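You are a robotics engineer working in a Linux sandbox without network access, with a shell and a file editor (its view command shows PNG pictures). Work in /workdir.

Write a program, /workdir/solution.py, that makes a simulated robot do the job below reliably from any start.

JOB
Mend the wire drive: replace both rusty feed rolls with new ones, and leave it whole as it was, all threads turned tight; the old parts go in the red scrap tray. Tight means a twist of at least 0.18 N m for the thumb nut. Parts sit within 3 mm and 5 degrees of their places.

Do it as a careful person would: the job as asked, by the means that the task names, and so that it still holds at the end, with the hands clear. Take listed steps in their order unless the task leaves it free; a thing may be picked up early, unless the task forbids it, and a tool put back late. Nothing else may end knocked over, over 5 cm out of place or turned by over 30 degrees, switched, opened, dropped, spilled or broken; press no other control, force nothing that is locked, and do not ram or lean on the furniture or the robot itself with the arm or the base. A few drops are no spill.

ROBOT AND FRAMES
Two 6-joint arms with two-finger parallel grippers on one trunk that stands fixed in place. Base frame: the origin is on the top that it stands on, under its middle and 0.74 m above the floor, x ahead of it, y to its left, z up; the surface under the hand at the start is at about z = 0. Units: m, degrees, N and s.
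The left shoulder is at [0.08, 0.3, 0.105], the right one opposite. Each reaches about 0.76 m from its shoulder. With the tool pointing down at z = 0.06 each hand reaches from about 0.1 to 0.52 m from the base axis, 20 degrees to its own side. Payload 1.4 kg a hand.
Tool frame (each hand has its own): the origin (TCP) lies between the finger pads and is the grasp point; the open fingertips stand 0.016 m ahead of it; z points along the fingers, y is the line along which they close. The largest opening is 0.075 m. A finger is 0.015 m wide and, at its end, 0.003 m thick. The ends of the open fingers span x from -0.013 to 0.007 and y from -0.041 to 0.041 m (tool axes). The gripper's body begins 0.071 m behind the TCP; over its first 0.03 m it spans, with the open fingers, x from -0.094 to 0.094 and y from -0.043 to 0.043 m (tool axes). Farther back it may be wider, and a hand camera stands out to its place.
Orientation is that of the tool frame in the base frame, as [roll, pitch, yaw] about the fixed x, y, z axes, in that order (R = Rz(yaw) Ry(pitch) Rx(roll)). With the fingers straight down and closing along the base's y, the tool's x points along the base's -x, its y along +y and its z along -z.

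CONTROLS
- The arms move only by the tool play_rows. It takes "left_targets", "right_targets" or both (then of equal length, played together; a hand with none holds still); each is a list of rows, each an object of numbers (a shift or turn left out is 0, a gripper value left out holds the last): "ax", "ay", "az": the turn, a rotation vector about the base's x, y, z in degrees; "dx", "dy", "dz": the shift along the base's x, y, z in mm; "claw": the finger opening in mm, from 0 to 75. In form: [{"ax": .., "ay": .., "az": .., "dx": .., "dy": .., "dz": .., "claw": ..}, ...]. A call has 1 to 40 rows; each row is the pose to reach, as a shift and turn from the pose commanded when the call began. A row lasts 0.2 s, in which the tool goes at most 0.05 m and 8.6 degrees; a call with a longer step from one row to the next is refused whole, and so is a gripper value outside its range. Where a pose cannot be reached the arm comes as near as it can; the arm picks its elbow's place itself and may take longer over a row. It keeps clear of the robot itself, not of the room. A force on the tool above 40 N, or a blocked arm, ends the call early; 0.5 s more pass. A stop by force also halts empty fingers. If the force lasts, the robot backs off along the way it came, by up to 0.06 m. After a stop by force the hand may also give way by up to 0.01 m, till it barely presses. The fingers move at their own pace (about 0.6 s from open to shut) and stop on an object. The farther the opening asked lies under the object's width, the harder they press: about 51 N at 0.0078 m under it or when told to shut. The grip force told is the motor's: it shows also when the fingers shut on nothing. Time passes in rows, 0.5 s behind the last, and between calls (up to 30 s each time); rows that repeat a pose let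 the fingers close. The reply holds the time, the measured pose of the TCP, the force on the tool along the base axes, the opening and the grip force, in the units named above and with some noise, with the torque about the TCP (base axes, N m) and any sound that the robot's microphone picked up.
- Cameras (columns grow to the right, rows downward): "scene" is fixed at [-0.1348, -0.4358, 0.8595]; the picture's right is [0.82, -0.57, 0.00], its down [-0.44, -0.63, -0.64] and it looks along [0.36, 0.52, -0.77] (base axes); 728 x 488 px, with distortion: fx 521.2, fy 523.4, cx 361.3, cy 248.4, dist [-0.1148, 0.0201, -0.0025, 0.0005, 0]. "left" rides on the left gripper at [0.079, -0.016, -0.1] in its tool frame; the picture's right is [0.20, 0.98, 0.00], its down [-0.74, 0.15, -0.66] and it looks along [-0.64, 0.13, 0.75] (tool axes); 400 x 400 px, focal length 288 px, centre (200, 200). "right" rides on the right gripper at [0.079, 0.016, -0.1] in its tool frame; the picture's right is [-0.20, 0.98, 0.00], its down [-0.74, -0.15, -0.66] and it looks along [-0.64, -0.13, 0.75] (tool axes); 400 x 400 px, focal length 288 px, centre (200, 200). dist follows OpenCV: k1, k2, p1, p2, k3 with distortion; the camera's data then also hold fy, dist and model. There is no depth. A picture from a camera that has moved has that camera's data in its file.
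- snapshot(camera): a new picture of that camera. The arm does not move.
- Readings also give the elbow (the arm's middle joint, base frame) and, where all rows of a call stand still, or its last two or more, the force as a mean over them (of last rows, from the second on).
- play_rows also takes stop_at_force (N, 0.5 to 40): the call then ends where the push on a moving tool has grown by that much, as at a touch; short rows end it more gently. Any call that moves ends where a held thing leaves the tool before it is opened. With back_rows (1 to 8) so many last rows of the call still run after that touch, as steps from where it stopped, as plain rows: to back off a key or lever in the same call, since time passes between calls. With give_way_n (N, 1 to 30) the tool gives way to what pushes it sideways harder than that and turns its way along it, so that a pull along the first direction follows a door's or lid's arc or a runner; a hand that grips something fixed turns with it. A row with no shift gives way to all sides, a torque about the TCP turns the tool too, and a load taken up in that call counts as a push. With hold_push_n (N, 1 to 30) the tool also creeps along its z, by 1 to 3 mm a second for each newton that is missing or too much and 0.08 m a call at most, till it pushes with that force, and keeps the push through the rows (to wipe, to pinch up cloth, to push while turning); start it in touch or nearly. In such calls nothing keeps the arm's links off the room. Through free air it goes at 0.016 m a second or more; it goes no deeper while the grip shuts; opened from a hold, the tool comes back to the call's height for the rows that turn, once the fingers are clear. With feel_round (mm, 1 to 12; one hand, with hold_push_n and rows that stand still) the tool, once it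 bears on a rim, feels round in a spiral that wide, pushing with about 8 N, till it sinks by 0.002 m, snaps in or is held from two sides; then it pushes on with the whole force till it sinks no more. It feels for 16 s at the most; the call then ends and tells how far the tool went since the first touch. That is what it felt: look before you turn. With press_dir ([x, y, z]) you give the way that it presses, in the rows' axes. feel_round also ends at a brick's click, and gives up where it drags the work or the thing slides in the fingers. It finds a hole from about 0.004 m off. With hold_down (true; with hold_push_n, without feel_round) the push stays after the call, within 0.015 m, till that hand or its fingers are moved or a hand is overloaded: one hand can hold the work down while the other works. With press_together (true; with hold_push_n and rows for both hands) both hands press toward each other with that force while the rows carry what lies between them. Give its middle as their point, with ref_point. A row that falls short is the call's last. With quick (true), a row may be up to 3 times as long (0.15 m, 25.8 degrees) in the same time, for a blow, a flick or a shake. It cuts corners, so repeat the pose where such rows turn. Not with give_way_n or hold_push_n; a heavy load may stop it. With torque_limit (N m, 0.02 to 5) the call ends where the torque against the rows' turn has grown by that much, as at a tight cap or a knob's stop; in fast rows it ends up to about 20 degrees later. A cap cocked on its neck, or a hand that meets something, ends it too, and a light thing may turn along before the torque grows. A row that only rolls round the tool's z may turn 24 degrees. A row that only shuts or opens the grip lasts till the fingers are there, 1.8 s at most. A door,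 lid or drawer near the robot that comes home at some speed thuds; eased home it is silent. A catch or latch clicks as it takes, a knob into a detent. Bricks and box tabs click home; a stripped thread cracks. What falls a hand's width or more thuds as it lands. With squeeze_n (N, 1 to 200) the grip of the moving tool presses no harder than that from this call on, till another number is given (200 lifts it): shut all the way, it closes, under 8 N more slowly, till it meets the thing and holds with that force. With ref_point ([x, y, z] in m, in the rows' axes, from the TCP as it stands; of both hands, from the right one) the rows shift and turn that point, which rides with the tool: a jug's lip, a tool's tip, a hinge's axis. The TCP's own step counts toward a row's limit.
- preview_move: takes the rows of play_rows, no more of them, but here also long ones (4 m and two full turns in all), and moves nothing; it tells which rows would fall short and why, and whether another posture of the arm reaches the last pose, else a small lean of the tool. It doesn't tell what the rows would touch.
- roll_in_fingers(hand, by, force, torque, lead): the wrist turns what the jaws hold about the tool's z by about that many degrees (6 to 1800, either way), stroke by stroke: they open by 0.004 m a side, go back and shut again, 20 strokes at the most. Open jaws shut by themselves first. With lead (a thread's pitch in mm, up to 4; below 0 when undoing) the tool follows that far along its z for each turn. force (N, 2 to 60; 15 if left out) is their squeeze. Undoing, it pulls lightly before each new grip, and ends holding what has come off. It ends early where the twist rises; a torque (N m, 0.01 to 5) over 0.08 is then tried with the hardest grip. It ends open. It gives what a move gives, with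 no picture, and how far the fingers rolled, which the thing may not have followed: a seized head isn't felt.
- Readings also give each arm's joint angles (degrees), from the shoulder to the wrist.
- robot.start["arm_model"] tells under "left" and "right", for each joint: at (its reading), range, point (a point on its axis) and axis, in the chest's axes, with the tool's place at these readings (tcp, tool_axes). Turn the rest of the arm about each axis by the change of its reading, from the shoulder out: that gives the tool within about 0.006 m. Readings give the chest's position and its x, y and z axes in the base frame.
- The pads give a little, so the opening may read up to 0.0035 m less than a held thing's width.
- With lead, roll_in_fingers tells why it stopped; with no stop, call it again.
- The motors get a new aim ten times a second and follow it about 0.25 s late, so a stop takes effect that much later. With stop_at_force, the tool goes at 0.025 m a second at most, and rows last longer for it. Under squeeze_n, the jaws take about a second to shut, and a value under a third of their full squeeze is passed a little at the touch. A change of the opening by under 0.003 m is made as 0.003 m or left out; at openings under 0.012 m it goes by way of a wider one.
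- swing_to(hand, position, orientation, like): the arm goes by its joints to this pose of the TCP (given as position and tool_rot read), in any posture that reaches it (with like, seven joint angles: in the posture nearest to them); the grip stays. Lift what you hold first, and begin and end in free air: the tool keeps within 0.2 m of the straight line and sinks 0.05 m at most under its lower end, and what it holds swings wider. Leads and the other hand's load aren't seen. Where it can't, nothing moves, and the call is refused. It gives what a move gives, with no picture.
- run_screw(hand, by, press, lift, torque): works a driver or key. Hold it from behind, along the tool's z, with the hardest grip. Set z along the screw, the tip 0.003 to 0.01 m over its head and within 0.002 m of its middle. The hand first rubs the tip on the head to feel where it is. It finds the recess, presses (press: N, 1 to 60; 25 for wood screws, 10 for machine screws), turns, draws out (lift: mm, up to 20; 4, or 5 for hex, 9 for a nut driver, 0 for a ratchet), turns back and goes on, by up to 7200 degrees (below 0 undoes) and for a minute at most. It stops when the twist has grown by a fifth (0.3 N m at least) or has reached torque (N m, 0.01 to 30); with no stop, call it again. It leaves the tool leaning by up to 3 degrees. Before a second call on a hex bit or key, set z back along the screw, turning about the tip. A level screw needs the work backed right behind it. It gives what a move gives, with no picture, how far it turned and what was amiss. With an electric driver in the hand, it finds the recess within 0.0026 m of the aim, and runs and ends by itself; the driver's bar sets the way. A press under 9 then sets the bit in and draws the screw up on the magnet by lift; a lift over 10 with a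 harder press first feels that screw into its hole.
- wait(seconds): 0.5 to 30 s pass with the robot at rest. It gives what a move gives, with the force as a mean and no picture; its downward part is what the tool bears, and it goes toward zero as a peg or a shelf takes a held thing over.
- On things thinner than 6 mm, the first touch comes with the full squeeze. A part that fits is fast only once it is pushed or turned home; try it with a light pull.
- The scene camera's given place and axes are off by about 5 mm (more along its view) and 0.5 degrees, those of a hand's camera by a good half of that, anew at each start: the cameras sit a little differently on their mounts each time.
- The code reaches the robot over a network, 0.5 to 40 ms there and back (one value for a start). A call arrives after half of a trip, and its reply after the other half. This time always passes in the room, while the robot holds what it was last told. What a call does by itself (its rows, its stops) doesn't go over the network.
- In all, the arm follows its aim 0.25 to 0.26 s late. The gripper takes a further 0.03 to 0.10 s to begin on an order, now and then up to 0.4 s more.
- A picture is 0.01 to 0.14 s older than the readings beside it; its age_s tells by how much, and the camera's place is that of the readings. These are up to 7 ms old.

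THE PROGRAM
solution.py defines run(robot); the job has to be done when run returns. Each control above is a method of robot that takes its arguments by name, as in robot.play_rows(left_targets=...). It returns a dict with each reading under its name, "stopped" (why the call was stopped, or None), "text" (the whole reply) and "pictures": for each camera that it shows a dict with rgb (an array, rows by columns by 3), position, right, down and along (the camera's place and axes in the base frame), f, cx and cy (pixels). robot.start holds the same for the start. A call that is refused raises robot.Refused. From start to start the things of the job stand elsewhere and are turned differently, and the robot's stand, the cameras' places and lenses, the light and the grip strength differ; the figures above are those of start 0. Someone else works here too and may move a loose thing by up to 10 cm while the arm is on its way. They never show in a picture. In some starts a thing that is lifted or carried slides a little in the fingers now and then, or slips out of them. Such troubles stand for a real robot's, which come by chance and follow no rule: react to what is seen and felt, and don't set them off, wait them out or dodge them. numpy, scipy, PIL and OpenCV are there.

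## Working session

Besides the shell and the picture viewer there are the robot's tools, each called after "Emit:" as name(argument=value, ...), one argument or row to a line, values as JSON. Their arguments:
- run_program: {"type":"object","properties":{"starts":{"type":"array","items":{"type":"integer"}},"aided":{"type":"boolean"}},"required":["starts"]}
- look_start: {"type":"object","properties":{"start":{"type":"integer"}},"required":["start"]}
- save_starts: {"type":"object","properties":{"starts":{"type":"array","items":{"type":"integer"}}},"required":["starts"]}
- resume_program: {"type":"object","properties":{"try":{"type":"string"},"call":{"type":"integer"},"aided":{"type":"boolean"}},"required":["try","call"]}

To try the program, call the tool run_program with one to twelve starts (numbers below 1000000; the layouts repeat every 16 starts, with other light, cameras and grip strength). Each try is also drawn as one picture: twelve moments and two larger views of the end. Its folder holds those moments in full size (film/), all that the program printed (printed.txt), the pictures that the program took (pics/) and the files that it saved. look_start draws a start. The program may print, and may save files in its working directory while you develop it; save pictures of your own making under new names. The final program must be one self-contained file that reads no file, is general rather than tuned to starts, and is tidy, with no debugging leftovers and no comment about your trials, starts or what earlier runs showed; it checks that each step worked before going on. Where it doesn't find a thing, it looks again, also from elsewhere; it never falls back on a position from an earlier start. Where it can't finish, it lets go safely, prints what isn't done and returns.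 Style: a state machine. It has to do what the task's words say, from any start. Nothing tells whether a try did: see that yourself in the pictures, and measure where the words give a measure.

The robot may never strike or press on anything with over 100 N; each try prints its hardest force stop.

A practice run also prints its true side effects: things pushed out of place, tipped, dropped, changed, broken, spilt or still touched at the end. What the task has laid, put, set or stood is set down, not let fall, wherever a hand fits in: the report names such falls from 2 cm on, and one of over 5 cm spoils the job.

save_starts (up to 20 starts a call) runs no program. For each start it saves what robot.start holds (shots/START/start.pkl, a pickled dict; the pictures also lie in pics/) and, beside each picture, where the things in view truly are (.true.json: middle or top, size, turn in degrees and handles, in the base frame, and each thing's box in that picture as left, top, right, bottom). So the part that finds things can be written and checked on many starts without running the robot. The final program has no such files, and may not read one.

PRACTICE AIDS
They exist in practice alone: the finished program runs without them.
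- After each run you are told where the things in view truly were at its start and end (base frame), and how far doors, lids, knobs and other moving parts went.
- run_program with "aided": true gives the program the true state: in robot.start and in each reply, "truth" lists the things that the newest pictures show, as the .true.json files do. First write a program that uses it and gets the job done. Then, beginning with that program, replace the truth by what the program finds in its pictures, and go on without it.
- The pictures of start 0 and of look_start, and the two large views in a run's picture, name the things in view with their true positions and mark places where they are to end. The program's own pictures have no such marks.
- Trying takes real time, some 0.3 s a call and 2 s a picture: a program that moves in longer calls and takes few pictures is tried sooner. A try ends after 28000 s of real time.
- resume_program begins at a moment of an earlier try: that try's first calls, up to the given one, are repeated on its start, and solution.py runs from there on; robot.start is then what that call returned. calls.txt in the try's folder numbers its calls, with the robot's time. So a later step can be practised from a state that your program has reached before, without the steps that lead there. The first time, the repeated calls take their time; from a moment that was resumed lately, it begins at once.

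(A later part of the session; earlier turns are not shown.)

```bash
cd /workdir; cat src/00_head.py src/10_solids.py src/15_parts.py
```

```text
"""Replace the two feed rolls of the wire drive.

The program is a state machine (see Job at the end).  The hand cameras are the
measuring instruments: solid models of the drive and of its parts are fitted to
the edges in their pictures, which gives the true pose of the hand beside the
drive and of whatever the hand is about to take or already holds.
"""
import contextlib
import enum
import itertools
import re

import cv2
import numpy as np
from scipy import ndimage
from scipy.spatial.transform import Rotation

MM = 1e-3
UP = np.array([0.0, 0.0, 1.0])


# ---------------------------------------------------------------------------
# Poses (4 x 4 matrices)
# ---------------------------------------------------------------------------

def pose(position=(0, 0, 0), axes=None):
    T = np.eye(4)
    T[:3, 3] = position
    if axes is not None:
        T[:3, :3] = axes
    return T


def inv(T):
    return pose(-T[:3, :3].T @ T[:3, 3], T[:3, :3].T)


def apply(T, points):
    return np.asarray(points) @ T[:3, :3].T + T[:3, 3]


def apply_all(poses, points):
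    return points @ poses[:, :3, :3].transpose(0, 2, 1) + poses[:, None, :3, 3]


def turn(rotvec):
    return Rotation.from_rotvec(rotvec).as_matrix()


def turn_z(degrees):
    return turn(np.radians(degrees) * UP)


def rotvec(axes):
    return Rotation.from_matrix(axes).as_rotvec()


def small(v):
    """The pose of a shift v[:3] and a turn v[3:]."""
    return pose(v[:3], turn(v[3:]))


def unsmall(T):
    return np.r_[T[:3, 3], rotvec(T[:3, :3])]


def shifted(T, shift):
    return pose(T[:3, 3] + shift, T[:3, :3])


def turned_about(T, point, axes):
    return pose(point + axes @ (T[:3, 3] - point), axes @ T[:3, :3])


def unit(v):
    return v / np.maximum(np.linalg.norm(v, axis=-1, keepdims=True), 1e-12)


def turn_between(a, b):
    """The shortest turn that takes direction a to direction b."""
    axis = np.cross(a, b)
    return turn(unit(axis) * np.arctan2(np.linalg.norm(axis), a @ b))


def angle_between(a, b):
    return np.degrees(np.arctan2(np.linalg.norm(np.cross(a, b)), a @ b))


def tilt_of(T):
    return angle_between(T[:3, 2], UP)


def heading(v):
    return np.degrees(np.arctan2(v[1], v[0]))


def wrap(degrees, period=360.0):
    return (degrees + period / 2) % period - period / 2


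def flat(v):
    return np.array([v[0], v[1], 0.0])


def gap(a, b):
    """The level distance between two points."""
    return float(np.hypot(a[0] - b[0], a[1] - b[1]))


# ---------------------------------------------------------------------------
# Solid models
# ---------------------------------------------------------------------------

GREY, BLACK, YELLOW, RUST, BLUE, GREEN, RED, STEEL, WOOD = range(9)
# Look of each material beside the grey bench: log brightness, redness, yellowness.
LOOKS = np.array([[0.0, 0.0, 0.0], [-1.2, 0.0, 0.0], [-0.05, 0.27, 1.3], [-0.6, 0.29, 0.31], [-0.1, -0.4, -0.65],
                  [-0.9, -0.56, -0.21], [-0.35, 0.92, 0.52], [0.1, 0.0, 0.0], [0.1, 0.23, 0.44]])
# Of the coloured materials: the least chroma, the hue, and how far that may stray (degrees).
TINTS = {YELLOW: (0.58, 82, 14), RUST: (0.23, 47, 9), BLUE: (0.25, -122, 18), GREEN: (0.25, -159, 16),
         RED: (0.6, 29.5, 10), WOOD: (0.29, 62.5, 7)}
ALONG_X = turn([0, np.pi / 2, 0])
ALONG_Y = turn([np.pi / 2, 0, 0])


class Solid:
    """A box, or a tube about its own z.  Sizes are half sizes; of a tube: radius, bore, length."""

    def __init__(self, is_box, frame, size, material, weight):
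        self.is_box, self.frame, self.size = is_box, frame, np.asarray(size, float)
        self.material, self.weight = material, weight

    def moved(self, T, weight=1.0):
        return Solid(self.is_box, T @ self.frame, self.size, self.material, self.weight * weight)

    def hit(self, origin, rays):
        """How far each ray goes till it meets the solid (inf if it misses), and the face met."""
        o = (origin - self.frame[:3, 3]) @ self.frame[:3, :3]
        d = rays @ self.frame[:3, :3]
        d = np.where(np.abs(d) < 1e-9, 1e-9, d)
        slab_in = (-np.sign(d) * self.size - o) / d
        slab_out = (np.sign(d) * self.size - o) / d
        if self.is_box:
            near = slab_in.max(1)
            return np.where((near < slab_out.min(1)) & (near > 0), near, np.inf), slab_in.argmax(1)
        a, b, c = (u[..., 0] * v[..., 0] + u[..., 1] * v[..., 1] for u, v in ((d, d), (d, o), (o, o)))
        root = b * b - a * (c - self.size[0] ** 2)
        half = np.sqrt(np.maximum(root, 0))
        near = np.maximum((-b - half) / a, slab_in[:, 2])
        far = np.minimum((-b + half) / a, slab_out[:, 2])
        face = np.where(near > slab_in[:, 2], 0, 2)
        if self.size[1] > 0:
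            in_bore = a * near ** 2 + 2 * b * near + c < self.size[1] ** 2
            wall = (-b + np.sqrt(np.maximum(b * b - a * (c - self.size[1] ** 2), 0))) / a
            near, face = np.where(in_bore, wall, near), np.where(in_bore, 1, face)
        return np.where((root > 0) & (near < far) & (near > 0), near, np.inf), face

    def distance(self, points, under=True):
        """How far points lie from the solid; with under, the room under it counts as solid too."""
        points = np.maximum(points, [-np.inf, -np.inf, self.frame[2, 3] if under else -np.inf])
        p = np.abs((points - self.frame[:3, 3]) @ self.frame[:3, :3])
        if self.is_box:
            out = p - self.size
        else:
            out = np.stack([np.hypot(p[..., 0], p[..., 1]), p[..., 2]], -1) - self.size[::2]
        return np.linalg.norm(np.maximum(out, 0), axis=-1) + np.minimum(out.max(-1), 0)

    def outline(self, eye, step):
        """Points along the edges and contours, their tangents, and which edge each lies on."""
        lines, circles = [], []
        if self.is_box:
            for i in range(3):
                for s, t in ((1, 1), (1, -1), (-1, 1), (-1, -1)):
                    middle = np.roll([0.0, s, t], i) * self.size
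                    lines.append((middle, np.eye(3)[i], self.size[i]))
        else:
            radius, bore, length = self.size
            circles = [(r, z) for r in (radius, bore) if r > 0 for z in (length, -length)]
            o = (eye - self.frame[:3, 3]) @ self.frame[:3, :3]
            if np.hypot(o[0], o[1]) > radius:
                spread = np.arccos(radius / np.hypot(o[0], o[1]))
                for a in np.arctan2(o[1], o[0]) + np.array([spread, -spread]):
                    lines.append((radius * np.array([np.cos(a), np.sin(a), 0]), UP, length))
        points, tangents = [np.zeros((0, 3))], [np.zeros((0, 3))]
        for middle, along, length in lines:
            n = int(2 * length / step)
            points.append(middle + np.outer((np.arange(n) - (n - 1) / 2) * step, along))
            tangents.append(np.tile(along, (n, 1)))
        for r, z in circles:
            a = np.linspace(0, 2 * np.pi, max(10, int(2 * np.pi * r / step)), endpoint=False)
            points.append(np.c_[r * np.cos(a), r * np.sin(a), np.full(len(a), z)])
            tangents.append(np.c_[-np.sin(a), np.cos(a), np.zeros(len(a))])
        edge = np.concatenate([np.full(len(p), i) for i, p in enumerate(points)])
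        return apply(self.frame, np.vstack(points)), np.vstack(tangents) @ self.frame[:3, :3].T, edge


def box(x, y, size_x, size_y, z0, z1, material, weight=1.0, yaw=0.0):
    frame = pose(np.array([x, y, (z0 + z1) / 2]) * MM, turn_z(yaw))
    return Solid(True, frame, np.array([size_x, size_y, z1 - z0]) * MM / 2, material, weight)


def disc(x, y, radius, z0, z1, material, weight=1.0, bore=0.0):
    frame = pose(np.array([x, y, (z0 + z1) / 2]) * MM)
    return Solid(False, frame, np.array([radius, bore, (z1 - z0) / 2]) * MM, material, weight)


def rod(middle, axes, radius, length, material, weight=1.0):
    return Solid(False, pose(np.array(middle) * MM, axes), np.array([radius, 0, length / 2]) * MM,
                 material, weight)


def placed(solids, T, weight=1.0):
    """The solids at pose T; with weight 0 they only hide what lies behind them."""
    return [s.moved(T, weight) for s in solids]


def cast(solids, origin, rays):
    """For each ray the depth, the index of the solid met (-1 for none) and its face."""
    depth = np.full(len(rays), np.inf)
    index, face = np.full(len(rays), -1), np.zeros(len(rays), int)
    for i, solid in enumerate(solids):
        d, f = solid.hit(origin, rays)
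        nearer = d < depth
        depth[nearer], index[nearer], face[nearer] = d[nearer], i, f[nearer]
    return depth, index, face


# ---------------------------------------------------------------------------
# The parts (mm).  The drive's frame lies on the bench under the middle of the
# guard, with x toward the motor.  A loose part's frame lies in its underside.
# ---------------------------------------------------------------------------

SHAFT_X, SHAFT_Y = 16.0, 33.0
GUARD_SEAT, ROLL_SEAT, NUT_SEAT = 78.0, 90.0, 102.0
HUB_TOP, STUD_TOP, PIN_TOP, PIN_Y = 100.0, 109.0, 102.0, 78.0
SLEEVE = 15.0
SLACK = 14 * MM


def drive_body():
    solids = [box(37.4, 0, 149.3, 189.7, 68.8, 76.2, STEEL, 0.5),
              box(36.1, 0, 9.3, 7.4, 78, 97, YELLOW),
              disc(-3.2, 0, 16.2, 78, 86.1, BLACK, 0.5),
              box(34.7, 0, 114.6, 149.4, 0, 0.1, GREEN, 0.3),
              box(32, 0, 104.6, 104.6, 0, 68.8, GREEN, 0),
              rod((125, 0, 35), ALONG_X, 28, 110, BLACK, 0)]
    for s in (1, -1):
        x, y = SHAFT_X, s * SHAFT_Y
        solids += [disc(0, s * 78.4, 3.9, 78, 101, STEEL, 0.3),
                   box(36.2, s * 83.2, 17.1, 17.5, 78, 102.4, STEEL, 0.3),
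                   rod((36.2, s * 83.3, 93.6), ALONG_Y, 3.6, 40.6, YELLOW),
                   disc(x, y, 22.9, 78, 89, BLACK, 0.5),
                   disc(x, y, 15, 89, 89.6, STEEL),
                   disc(x, y, 10.8, 89.6, 99.6, STEEL, 0.5),
                   disc(x, y, 3.2, 99.6, 108, STEEL, 0.3),
                   box(84.2, s * 32.9, 62.5, 16, 79.7, 88, BLACK, yaw=s * 60),
                   disc(72.2, s * 12.1, 4.8, 88, 92.7, STEEL),
                   disc(90.2, s * 43.3, 14.9, 88.6, 101.8, STEEL),
                   disc(90.2, s * 43.3, 4.8, 101.8, 102.7, BLACK)]
    return solids


def guard_body():
    solids = [box(0, 0, 72.2, 176.5, 46.2, 46.5, YELLOW), box(0, 0, 14.5, 49, 46.5, 64.7, YELLOW, 0.3)]
    return solids + [disc(0, s * PIN_Y, SLEEVE / 2, 0, 46.2, YELLOW) for s in (1, -1)]


def tray_body():
    walls = [box(s * 53.5, 0, 3, 150, 0, 30, RED) for s in (1, -1)]
    return walls + [box(0, s * 73.5, 110, 3, 0, 30, RED) for s in (1, -1)] + [box(0, 0, 104, 144, 0, 4, RED, 0.01)]


def on_shafts(height):
    return [pose(np.array([SHAFT_X, s * SHAFT_Y, height]) * MM) for s in (1, -1)]


class Kind:
    """A kind of thing: its solids, its seats on the drive, and how it is gripped.

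    top is the height of its coloured face, entry the height over its seat at
    which it meets its pin, tips_at that of the fingertips over its underside.
    patch bounds its area in a picture, in squares of its radius; plain is the
    least share of its edges that a picture must show.
    """

    def __init__(self, name, solids, colour, top, seats=(), entry=0.0, width=0.0, tips_at=0.0,
                 yaws=range(0, 360, 10), leans=(-25, -15, 0, 10, 20, 30, 40), patch=(0.25, 6), plain=0.55):
        self.name, self.solids, self.colour, self.seats = name, solids, colour, seats
        self.top, self.entry, self.width, self.tips_at = top * MM, entry * MM, width * MM, tips_at * MM
        self.yaws, self.leans, self.patch, self.plain = yaws, leans, patch, plain
        self.opening = self.width + SLACK
        self.hull = np.vstack([s.outline(np.zeros(3), 0.012)[0] for s in solids if s.material != BLUE])
        self.height = self.hull[:, 2].max()
        self.middle = self.height / 2 * UP
        self.radius = np.linalg.norm(self.hull[:, :2], axis=1).max()
        top = self.hull[self.hull[:, 2] > self.top - 0.5 * MM]
        self.outline = np.vstack([top[::2] * [1, 1, 0], top[::4] * [0.5, 0.5, 0], np.zeros(3)])


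DRIVE = drive_body()
GUARD = Kind("guard", guard_body(), YELLOW, 46.5, [pose(GUARD_SEAT * MM * UP)], PIN_TOP - GUARD_SEAT,
             width=50, tips_at=50, yaws=(0,), leans=(20, 30), patch=(0.15, 3))
OLD_ROLL = Kind("rusty roll", [disc(0, 0, 20, 0, 12, RUST, bore=11.2)], RUST, 12,
                on_shafts(ROLL_SEAT), HUB_TOP - ROLL_SEAT, width=40, tips_at=2.5, plain=0.43)
NEW_ROLL = Kind("new roll", [disc(0, 0, 20, 0, 12, STEEL, 0.5, bore=11.2), disc(0, 0, 18, -0.05, 12.05, BLUE, bore=13)],
                BLUE, 12, on_shafts(ROLL_SEAT), HUB_TOP - ROLL_SEAT, width=40, tips_at=2.5)
NUT = Kind("thumb nut", [disc(0, 0, 14.4, 0, 14.4, BLACK)], BLACK, 14.4,
           on_shafts(NUT_SEAT), STUD_TOP - NUT_SEAT, width=29, tips_at=3.5, patch=(1.5, 9))
TRAY = Kind("scrap tray", tray_body(), RED, 18)
BOARD = Kind("peg board", [box(0, 0, 70, 150, 0, 12, WOOD)] + [disc(0, s * 37, 8, 12, 20, WOOD, 0.01) for s in (1, -1)],
             WOOD, 12)
PARTS = (GUARD, NUT, OLD_ROLL, NEW_ROLL)
MAST = [disc(0, 0, 48, 0, 100, BLACK), box(-90, 0, 200, 60, 0, 600, BLACK)]
# The room round an arm's foot, out of which the robot keeps its hands.
ROUND_FOOT = [disc(0, 0, 62, 0, 350, BLACK), box(0, 0, 96, 216, 0, 48, BLACK)]
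BENCH = box(300, 0, 2000, 2000, -200, 0, GREY)
# The middle of the part of the bench that both hands reach.
AHEAD = np.array([0.2, 0.0, 0.0])


def on_bench(point):
    """Whether a point lies on the part of the bench where the hands can work."""
    return -0.02 < point[0] < 0.58 and abs(point[1]) < 0.65
```

```bash
cd /workdir; cat src/30_hand.py src/45_plan.py src/50_world.py
```

```text
# ---------------------------------------------------------------------------
# The gripper, as its own camera sees it
# ---------------------------------------------------------------------------

# Outline of a finger in the tool frame (mm; y from the finger's inner face outward).
FINGER = np.array([[-46.94, 2.01, -32.0], [-17.94, 0.19, 1.15], [-4.6, 0.0, 14.95],
                   [6.06, 1.78, 19.64], [6.01, 7.71, -12.46], [6.48, 17.9, -38.0]])
FINGER_SAMPLES = (20, 5, 2, 9, 14)
FINGER_SHADOW = np.array([[-60.0, 1.0, -47.0], [-17.9, 0.2, 1.2], [-4.6, 0.0, 15.0], [5.0, 1.8, 17.0],
                          [6.0, 7.7, -12.5], [7.0, 33.0, -60.0], [-60.0, 33.0, -71.0]])
BODY_EDGE = np.array([[-20.0, 150.0, -51.0], [-20.0, -150.0, -51.0]])


def nominal_mount(side):
    """The hand camera's pose in the tool frame, as drawn."""
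    s = 1 if side == "left" else -1
    axes = [[s * 0.203, -0.7385, -0.643], [0.9792, s * 0.153, s * 0.1333], [0.0, -0.6567, 0.7542]]
    return pose([0.0787, -s * 0.0164, -0.1003], Rotation.from_matrix(axes).as_matrix())


def finger_points(outline, sign, opening):
    return outline * [1, sign, 1] * MM + [0, sign * opening / 2, 0]


def measure_mount(picture, side, opening):
    """The camera's true pose in the tool frame, from the outlines of the open fingers."""
    points, tangents = [], []
    for sign in (1, -1):
        corners = finger_points(FINGER, sign, opening)
        for a, b, n in zip(corners, corners[1:], FINGER_SAMPLES):
            points.append(a + np.outer((np.arange(n) + 0.8) / (n + 0.6), b - a))
            tangents.append(np.tile(unit(b - a) * sign, (n, 1)))
    points, tangents = np.vstack(points), np.vstack(tangents)
    guess, cov = inv(nominal_mount(side)), spread(2.5, 0.4, nominal_mount(side))
    fit = Fit(guess)
    for reach, sigmas in ((24, (12, 10, 8, 6, 5, 4)), (10, (4, 3, 3, 2)), (6, (1.5, 1, 1))):
        seen = apply(fit.T, points)
        along = picture.project(seen + 1e-4 * tangents @ fit.T[:3, :3].T) - picture.project(seen)
        edges = Edges(picture, seen, unit(along)[:, ::-1] * [1, -1], np.tile([0.5, 0, 0], (len(seen), 1)),
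                      np.ones(len(seen)), reach)
        fit = settle(picture, edges, fit.T, guess, cov, sigmas)
    return inv(fit.T), fit.agreement


def mask_gripper(picture, mount, opening):
    """Takes the pixels that show the gripper itself out of the picture."""
    covered = np.zeros(picture.free.shape, np.uint8)

    def pixels(points):
        return picture.project(apply(inv(mount), points))

    shapes = [pixels(finger_points(FINGER_SHADOW, sign, opening)) for sign in (1, -1)]
    edge = pixels(BODY_EDGE * MM)
    shapes.append(np.vstack([edge, edge[::-1] + [0, 400]]))
    for shape in shapes:
        cv2.fillPoly(covered, [np.round(shape).astype(np.int32)], 1)
    picture.free = cv2.dilate(covered, np.ones((7, 7), np.uint8)) == 0
    picture.balance()


# The finger's sections (mm): z, least x, thickness.
FINGER_SECTIONS = ((16, -4, 3), (8, -12, 4), (0, -19, 5), (-12, -30, 8), (-25, -41, 13), (-38, -56, 20),
                   (-46, -68, 31), (-52, -92, 32), (-64, -92, 32))
PINCH = np.array([0.0, 0.0, 10.0]) * MM
TIP_CORNERS = np.array([[5.0, 0.0, 16.0], [-4.0, 0.0, 16.0]]) * MM


def hand_hull(mount, opening):
    """Points all over the hand, in the tool frame."""
    half = opening / MM / 2
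    points = [(x, s * y, z) for z, least, thickness in FINGER_SECTIONS for s in (1, -1)
              for x in np.linspace(least, 5.5, 2 + int(-least / 22)) for y in (half, half + thickness)]
    points += [(x, y, z) for x in (-92, -44, 5) for y in (-47, 0, 47) for z in (-56, -75)]
    points += [(-44 + 45 * np.cos(a), 35 * np.sin(a), z) for a in np.arange(8) * np.pi / 4 for z in (-100, -140, -180)]
    camera = mount[:3, 3] / MM + [6, 0, -8]
    points += [camera + [x, y, z] for x in (-17, 17) for y in (-15, 15) for z in (-17, 17)]
    points += [camera * [k, k, 1] for k in (0.2, 0.45, 0.7)]
    return np.array(points, float) * MM


def downward(yaw, lean=0.0):
    """Tool axes with the fingers down, pointing by lean toward the heading yaw, away from the camera."""
    return turn_z(yaw) @ turn([0, -np.radians(lean), 0]) @ np.diag([-1.0, 1.0, -1.0])


def touch(point, axes):
    """The tool's pose with the lowest part of its shut fingertips on a point."""
    corners = TIP_CORNERS @ axes.T
    return pose(point - corners[corners[:, 2] < corners[:, 2].min() + 0.5 * MM].mean(0), axes)


def pinching(point, axes):
    return pose(point - axes @ PINCH, axes)


def grasp(kind, yaw, lean):
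    """The tool's pose in the frame of a thing that it grips."""
    axes = downward(yaw, lean)
    return pinching((kind.tips_at - ((TIP_CORNERS - PINCH) @ axes.T)[:, 2].min()) * UP, axes)


def makeshift_grips(kind):
    """Grips for a thing that lies any way up, in groups, each with the turn that they leave to be made.

    Seen from below, the guard is taken by a sleeve; a round thing on edge may be taken by its faces.
    """
    yaws = (0, 180) if kind is GUARD else kind.yaws
    points = [np.array([0, s * PIN_Y, 14]) * MM for s in (1, -1)] if kind is GUARD else [kind.middle]
    for lean in range(-170, 181, 10):
        if -50 < lean < (90 if kind is GUARD else 50):
            yield abs(lean), [grasp(kind, yaw, lean) for yaw in yaws]
        elif kind is not GUARD or abs(lean) > 100:
            yield abs(lean), [pinching(point, downward(yaw, lean)) for yaw in yaws for point in points]
    if kind is not GUARD:
        yield 150, [pinching(kind.middle, turn_z(yaw) @ axes) for yaw in yaws for axes in (ALONG_Y, ALONG_Y.T)]


def span(kind, grip):
    """The width of a thing between the fingers."""
    if abs(grip[2, 1]) > 0.7:
        return kind.height + 2 * MM
    return SLEEVE * MM if abs(grip[1, 3]) > 0.05 else kind.width


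# ---------------------------------------------------------------------------
# Planning
# ---------------------------------------------------------------------------

def clearance(poses, hull, obstacles):
    """For each tool pose: the least room left beyond what is needed, and how cramped it is.

    More is needed far from the fingertips, and deep down beside a tall obstacle.
    """
    points = apply_all(poses, hull)
    needed = 0.06 * np.maximum(np.linalg.norm(hull - PINCH, axis=1) - 0.025, 0)
    least, cramped = np.ones(len(poses)), np.zeros(len(poses))
    low, high = points.min((0, 1)), points.max((0, 1))
    for solid in obstacles:
        middle = solid.frame[:3, 3]
        near = np.linalg.norm(solid.size) + 0.06
        if gap(np.clip(middle, low, high), middle) < near and low[2] < middle[2] + near:
            room = solid.distance(points) - needed - 0.06 * np.clip(middle[2] - points[..., 2], 0, 0.08)
            least = np.minimum(least, room.min(1))
            cramped += np.exp(-np.maximum(room, -0.01) / (0.003 + needed)).max(1) ** 2
    return least, np.sqrt(cramped)


def past_mast(arm, swings, reach):
    """How near an arm comes to the robot's mast when it is swung inward by swings and reaches that far."""
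    foot, ways = np.abs(arm.foot[:2]) * [1, -1], np.c_[np.cos(swings), np.sin(swings)]
    return np.linalg.norm(foot + np.clip(-ways @ foot, 0, reach - 0.05)[:, None] * ways, axis=1)


def rate(arm, goals, hull, obstacles, margin=0.0):
    """The cost of each tool pose as a place to work and to rise from (inf if it won't do)."""
    goals = np.asarray(goals)
    postures, miss = arm.solve(goals, arm.chain.home)
    cost = np.full(len(goals), np.inf)
    fits = np.flatnonzero(miss < 0.3 * MM)
    if len(fits):
        goals, postures = goals[fits], postures[fits]
        raised_miss = arm.solve(pose(0.035 * UP) @ goals, postures)[1]
        room, cramped = clearance(goals, hull, obstacles)
        joints = np.degrees(postures - arm.offsets)
        spare = np.minimum(joints - np.degrees(arm.chain.limits[0]), np.degrees(arm.chain.limits[1]) - joints)
        strain = (np.exp(-spare / 4).sum(1) + (np.maximum(joints[:, 2] - 90, 0) / 55) ** 4
                  + ((joints[:, 4] - 90) / 100) ** 2 + (joints[:, 5] / 200) ** 2)
        reach = np.linalg.norm((goals[:, :3, 3] - arm.foot)[:, :2], axis=1)
        strain += np.exp((0.085 - past_mast(arm, postures[:, 0], reach)) / 0.006) + np.exp((0.12 - reach) / 0.008)
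        total = 4 * cramped + strain + raised_miss / 0.007 + (reach / 0.45) ** 4
        cost[fits] = np.where((room > margin) & (raised_miss < 17 * MM), total, np.inf)
    return cost


def swing(a, b):
    n = int(np.ceil(np.degrees(np.abs(b - a).max()) / 6)) + 1
    return np.linspace(a, b, n + 1)[1:]


def find_way(arm, start, end, hull, obstacles, give):
    """Postures that lead from start to end: up, round by the joints, and down.  None if there is no room.

    The way may use up as much as give of the room that is kept to spare.
    """
    ends = arm.chain.forward(np.array([start, end]))[0]

    def climb(k, height):
        rise = max(0.0, height - ends[k][2, 3])
        seed = (start, end)[k]
        return np.vstack([seed, arm.solve(between(ends[k], shifted(ends[k], rise * UP), 0.02), seed, 4.0)[0]])

    best = (np.inf, None)
    allowed = min(0.0, clearance(ends, hull, obstacles)[0].min() - 2 * MM) - give
    for height in (0.0, 0.07, 0.11, 0.15, 0.18, 0.21, 0.24):
        up, down = climb(0, height), climb(1, height)[::-1]
        turned = np.r_[up[-1, :5], down[0, 5]], np.r_[down[0, :5], up[-1, 5]]
        for via in (None,) + turned:
            across = swing(up[-1], down[0]) if via is None else np.vstack([swing(up[-1], via), swing(via, down[0])])
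            way = np.vstack([up[1:], across, down[1:]])
            poses = arm.chain.forward(way)[0]
            room = clearance(poses, hull, obstacles)[0]
            travel = np.linalg.norm(np.diff(poses[:, :2, 3], axis=0, prepend=ends[:1, :2, 3]), axis=1)
            travel += 0.1 * np.abs(np.diff(way[:, 5], prepend=start[5]))
            cost = 0.002 * len(way) + 30 * travel @ np.exp(-np.maximum(room, -0.02) / 0.008)
            if room.min() > allowed and cost < best[0]:
                best = (cost, way)
    return best[1]


# ---------------------------------------------------------------------------
# What is known of the workplace
# ---------------------------------------------------------------------------

class Thing:
    """A thing sits on one of its seats, lies loose (at T), is held by an arm, or is missing."""

    def __init__(self, kind, seat=None):
        self.kind, self.seat, self.T = kind, seat, None
        self.rise = 0.0
        self.fast = seat is not None
        self.in_view = False
        self.last_seen = None
        self.fallen = False
        self.in_the_way = False
        self.tried = []

    @property
    def on_drive(self):
        return shifted(self.kind.seats[self.seat], max(self.rise, 0.0) * UP)

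    def lose(self, T, fallen=True):
        """The thing is no longer at T.  One that may have fallen must be looked at from several sides."""
        self.T, self.last_seen, self.fallen = None, T, fallen


class Cell:
    """The arms and the things, kept up to date by every picture of a hand camera."""

    def __init__(self, robot):
        self.robot = robot
        self.arms = [Arm(robot, side) for side in ("left", "right")]
        self.calibration = Calibration(self.arms)
        self.things = [Thing(kind, seat) for kind in (GUARD, NUT, OLD_ROLL) for seat in range(len(kind.seats))]
        self.things += [Thing(kind) for kind in (NEW_ROLL, NEW_ROLL, TRAY, BOARD)]
        self.glimpses, self.overviewed = [], []

    @property
    def drive(self):
        return self.calibration.drive

    @property
    def furniture(self):
        return MAST + [disc(*arm.foot[:2] / MM, 50, 0, 350, BLACK) for arm in self.arms]

    def all(self, *kinds):
        return [thing for thing in self.things if thing.kind in kinds]

    def pose_of(self, thing):
        for arm in self.arms:
            if arm.held is thing:
                return arm.pose @ inv(arm.grip)
        if thing.seat is not None and self.drive is not None:
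            return self.drive @ thing.on_drive
        return thing.T

    def resting(self, thing):
        """The thing's pose, raised out of whatever it seems to be sunk into."""
        T = self.pose_of(thing)
        if thing.seat is not None:
            return T
        if thing.kind.radius > 0.03 and tilt_of(T) < 8 and T[2, 3] < 0.02:
            T = pose(T[:3, 3], turn_z(heading(T[:3, 0])))
        under = [s for other in self.all(TRAY, BOARD) if other is not thing and other.T is not None
                 for s in placed(other.kind.solids, other.T)]
        support = 0.02 - cast(under + [BENCH], flat(T[:3, 3]) + 0.02 * UP, -UP[None])[0][0]
        return shifted(T, max(0.0, min(support, 0.013) - T[2, 3], -apply(T, thing.kind.hull)[:, 2].min()) * UP)

    def missing(self, *kinds):
        return [thing for thing in self.all(*kinds) if self.pose_of(thing) is None]

    def solids(self, but=(), drive=True):
        solids = placed(DRIVE, self.drive) if drive and self.drive is not None else []
        for thing in self.things:
            if thing not in but and self.pose_of(thing) is not None:
                solids += placed(thing.kind.solids, self.pose_of(thing))
        return solids

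    def suspected(self):
        """The room that a lost guard may take up: all round where it was, and on top of the drive."""
        solids = []
        for guard in self.missing(GUARD):
            place = flat(guard.last_seen[:3, 3]) if guard.last_seen is not None else None
            if place is not None:
                solids.append(disc(*place[:2] / MM, 190, 0, GUARD.height / MM, YELLOW))
            if place is not None and gap(place, self.drive[:3, 3]) < 0.16:
                solids += placed(GUARD.solids, self.drive @ shifted(GUARD.seats[0], GUARD.entry * UP))
        return solids

    def obstacles(self, but=()):
        """Till the drive is found, the whole bench is taken to be as high as the drive."""
        bench = BENCH if self.drive is not None else BENCH.moved(pose(0.155 * UP))
        robot = MAST + [solid for arm in self.arms for solid in placed(ROUND_FOOT, pose(arm.foot))]
        return self.solids([*but] + [arm.held for arm in self.arms]) + self.suspected() + robot + [bench]

    def behind(self, points):
        """How far points reach into the room behind the drive, which is not surveyed and so is shunned."""
        x, y, z = np.moveaxis(points - (self.drive[:3, 3] if self.drive is not None else AHEAD), -1, 0)
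        return np.maximum(np.minimum(x - 0.4 * z - 0.16, 0.38 - np.abs(y)).max(-1), 0)

    def rate(self, arm, goals, opening, but=(), margin=0.0):
        """The cost of tool poses among all that is known."""
        goals, hull = np.asarray(goals), hand_hull(arm.mount, opening)
        return rate(arm, goals, hull, self.obstacles(but), margin) + self.behind(apply_all(goals, hull)) / 0.02

    # Pictures

    def visible(self, arm, picture, points, but=()):
        """Which of the points the picture shows, unhidden and from near enough."""
        camera = arm.camera
        seen = apply(inv(camera), points)
        depth = cast(self.solids(but), camera[:3, 3], points - camera[:3, 3])[0]
        near = (seen[:, 2] > 0.03) & (np.linalg.norm(seen, axis=1) < 0.45)
        return picture.shows(picture.project(seen)) & near & (depth > 0.98)

    def sight(self, arm, picture, kind):
        return Sight(picture, arm.camera, kind, self.solids() + self.furniture)

    def look(self, arm):
        """Takes a picture and brings everything in it up to date."""
        picture = arm.picture()
        self.calibration.fade(arm)
        if self.drive is None:
            self.notice_drive(arm, picture)
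        if self.drive is not None:
            if arm.held:
                self.measure_grip(arm, picture)
            self.measure_drive(arm, picture)
            for thing in self.things:
                if thing.T is not None:
                    self.follow(arm, picture, thing)
            for kind in (GUARD, TRAY, BOARD, NEW_ROLL, OLD_ROLL, NUT):
                if self.missing(kind) and not any(thing.fallen for thing in self.missing(kind)):
                    self.notice(arm, picture, kind)
        return picture

    def assembly(self):
        seated = [thing for thing in self.things if thing.seat is not None]
        return seated, DRIVE + [s for t in seated for s in placed(t.kind.solids, t.on_drive)]

    def notice_drive(self, arm, picture):
        """Tries the drive's model on the picture's largest yellow patches, and on the one that the scene camera showed."""
        solids = self.assembly()[1]
        top = pose((GUARD_SEAT * MM + GUARD.top) * UP)
        for T in patches(picture, arm.camera, GUARD, top[2, 3])[:2] + self.overviewed[:1]:
            if not self.visible(arm, picture, apply(T, GUARD.hull)).any():
                continue
            guesses = [pose(flat(T[:3, 3]), T[:3, :3] @ turn_z(flip)) for flip in (0, 180)]
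            fits = [fit_among(picture, arm.camera, solids, guess,
                              self.calibration.expect(arm, guess)[1] + spread(8, 3, top), [], 3) for guess in guesses]
            fit = max(fits, key=lambda fit: fit.count)
            note("notice drive", T[:3, 3] / MM, "%.2f %.0f" % (fit.agreement, fit.count), "other %.2f %.0f" % min((f.agreement, f.count) for f in fits))  # DBG
            if fit.agreement > 0.68 and fit.count > 150:
                seen = arm.camera @ fit.T
                self.calibration.suppose(pose(flat(seen[:3, 3]), turn_z(heading(seen[:3, 0]))),
                                         spread(np.array([100, 100, 1.5]), np.array([0.1, 0.1, 20])))
                self.calibration.learn(arm, fit)
                return
            self.glimpses.append((GUARD, apply(T, GUARD.top * UP)))

    def measure_drive(self, arm, picture):
        seated, solids = self.assembly()
        arm.sees_drive = False
        marks = np.array([s.frame[:3, 3] for s in placed(solids, self.drive)])
        if self.visible(arm, picture, marks + 0.03 * UP, self.things).sum() < 4:
            return
        cov = self.calibration.expect(arm, self.drive)[1] + spread(1, 0.3, inv(self.drive) @ arm.pose)
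        fit = fit_among(picture, arm.camera, solids, self.drive, cov, self.solids(seated, drive=False),
                       3 if np.trace(cov[3:, 3:]) > np.radians(2) ** 2 else 1)
        before = inv(self.drive) @ arm.pose  # DBG
        if fit.agreement > (0.54 if fit.count > 120 else 0.6) and fit.count > 40:
            self.calibration.learn(arm, fit)
            arm.sees_drive = True
        note("drive %.2f %.0f" % (fit.agreement, fit.count), "jump", mmdeg(unsmall(inv(before) @ inv(self.drive) @ arm.pose)))  # DBG
        keep(arm, picture, "drive", solids, fit)  # DBG

    def measure_grip(self, arm, picture):
        """Measures how the held thing sits in the fingers.  Close over its seat a nut is lost in its own shadow."""
        thing = arm.held
        place = (inv(self.drive) @ self.pose_of(thing))[:3, 3]
        if thing.kind is NUT and min(np.linalg.norm(place - seat[:3, 3]) for seat in NUT.seats) < 0.022:
            return
        cov = spread(np.array([3, 0.7, 3]), np.array([1.5, 6, 2]), arm.grip @ pose(PINCH))
        fit = fit_among(picture, arm.camera, thing.kind.solids, self.pose_of(thing), cov, self.solids([thing]))
        thing.in_view = fit.agreement > 0.55
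        note("grip %.2f %.0f" % (fit.agreement, fit.count), mmdeg(unsmall(inv(arm.grip @ pose(PINCH)) @ arm.grip @ arm.mount @ fit.T @ arm.grip @ pose(PINCH))))  # DBG
        keep(arm, picture, "grip", thing.kind.solids, fit)  # DBG
        if thing.in_view:
            arm.grip = inv(arm.mount @ fit.T)

    def locate(self, arm, picture, thing, T, doubt, least):
        """The thing's pose near T, or None.

        A thing that is about level is taken to lie level unless the picture clearly says otherwise.
        A mere glimpse shows that a known thing is there, but does not change its pose.
        """
        kind, others, camera = thing.kind, self.solids([thing]), arm.camera

        def fit(guess, turns, searches):
            cov = spread(np.array([doubt, doubt, 6]), np.array(turns), pose(kind.top / 2 * UP))
            return fit_among(picture, camera, kind.solids, guess, cov, others, searches)

        if tilt_of(T) > 45:
            best = fit(T, [4, 4, 4], 2)
        else:
            best = fit(pose(T[:3, 3], turn_z(heading(T[:3, 0]))), [1, 1, 5], 2)
            for guess in (T, camera @ best.T) if kind in PARTS else ():
                askew = fit(guess, [4, 4, 4] if kind is GUARD else [15, 15, 1], 1)
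                if (askew.agreement > best.agreement + 0.05 and askew.count > max(best.count, 25)
                        and (3 if kind is GUARD else 7) < tilt_of(camera @ askew.T) < 45):
                    best = askew
        seen = camera @ best.T
        note("locate", kind.name, "%.2f %.0f" % (best.agreement, best.count), against_truth(self, kind, seen))  # DBG
        keep(arm, picture, kind.name, kind.solids, best)  # DBG
        if best.agreement < least or best.count < 10 or apply(seen, kind.hull)[:, 2].min() < -0.022:
            return None
        return seen if best.count > 20 or thing.T is None else T

    def follow(self, arm, picture, thing):
        """Measures a loose thing anew.  It counts as missing if its place is in plain view and bare."""
        kind, points = thing.kind, apply(thing.T, thing.kind.hull)
        shown = self.visible(arm, picture, points + 2 * MM * UP, [thing]).mean()
        T = self.locate(arm, picture, thing, thing.T, 8, kind.plain) if shown > 0.4 else None
        thing.in_view = T is not None
        if thing.in_view:
            thing.T = T
        elif shown > 0.8 and np.linalg.norm(thing.T[:3, 3] - arm.camera[:3, 3]) < 0.3:
            thing.lose(thing.T, fallen=kind is GUARD or tilt_of(thing.T) > 20 or thing.in_the_way)

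    def is_new(self, kind, point):
        """Whether a thing seen there is neither a known one, nor the bore of a roll, nor a part of the robot."""
        known = [(self.pose_of(thing), 1.5 * kind.radius) for thing in self.all(kind)]
        known += [(roll.T, 0.01) for roll in self.all(OLD_ROLL, NEW_ROLL) if kind is NUT]
        return (all(T is None or gap(T[:3, 3], point) > apart for T, apart in known)
                and all(s.distance(point + 0.01 * UP) > 0.016 * (kind is NUT) for s in self.furniture))

    def notice(self, arm, picture, kind):
        """Finds missing things that lie level on the bench.  A large one must be in the picture as a whole."""
        for T in patches(picture, arm.camera, kind, kind.top)[:4]:
            missing, top = self.missing(kind), apply(T, kind.top * UP)
            if missing and self.is_new(kind, T[:3, 3]) and self.visible(arm, picture, top[None], self.all(TRAY, BOARD))[0]:
                T = self.locate(arm, picture, missing[0], T, 10, kind.plain + 0.05)
                if T is None or kind in (TRAY, GUARD) and picture.shows(
                        picture.project(apply(inv(arm.camera) @ T, kind.hull))).mean() < 0.75:
                    self.glimpses.append((kind, top))
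                elif self.is_new(kind, T[:3, 3]):
                    self.found(missing[0], T)

    def found(self, thing, T):
        """The guard looks the same from both ends, and is taken to have turned the least."""
        if thing.kind is GUARD and T[:3, 1] @ thing.last_seen[:3, 1] < 0:
            T = T @ pose(axes=turn_z(180))
        thing.T, thing.in_view, thing.fallen = T, True, False
        thing.in_the_way = thing.kind in PARTS and apply(T, thing.kind.hull)[:, 2].max() > 0.072

    def overview(self, kind, height):
        """Where the scene camera shows something of the kind's colour and size."""
        picture = Picture(self.robot.snapshot(camera="scene")["pictures"]["scene"])
        self.overviewed = patches(picture, picture.given, kind, height)[:4]
        return [apply(T, kind.top * UP) for T in self.overviewed]
```

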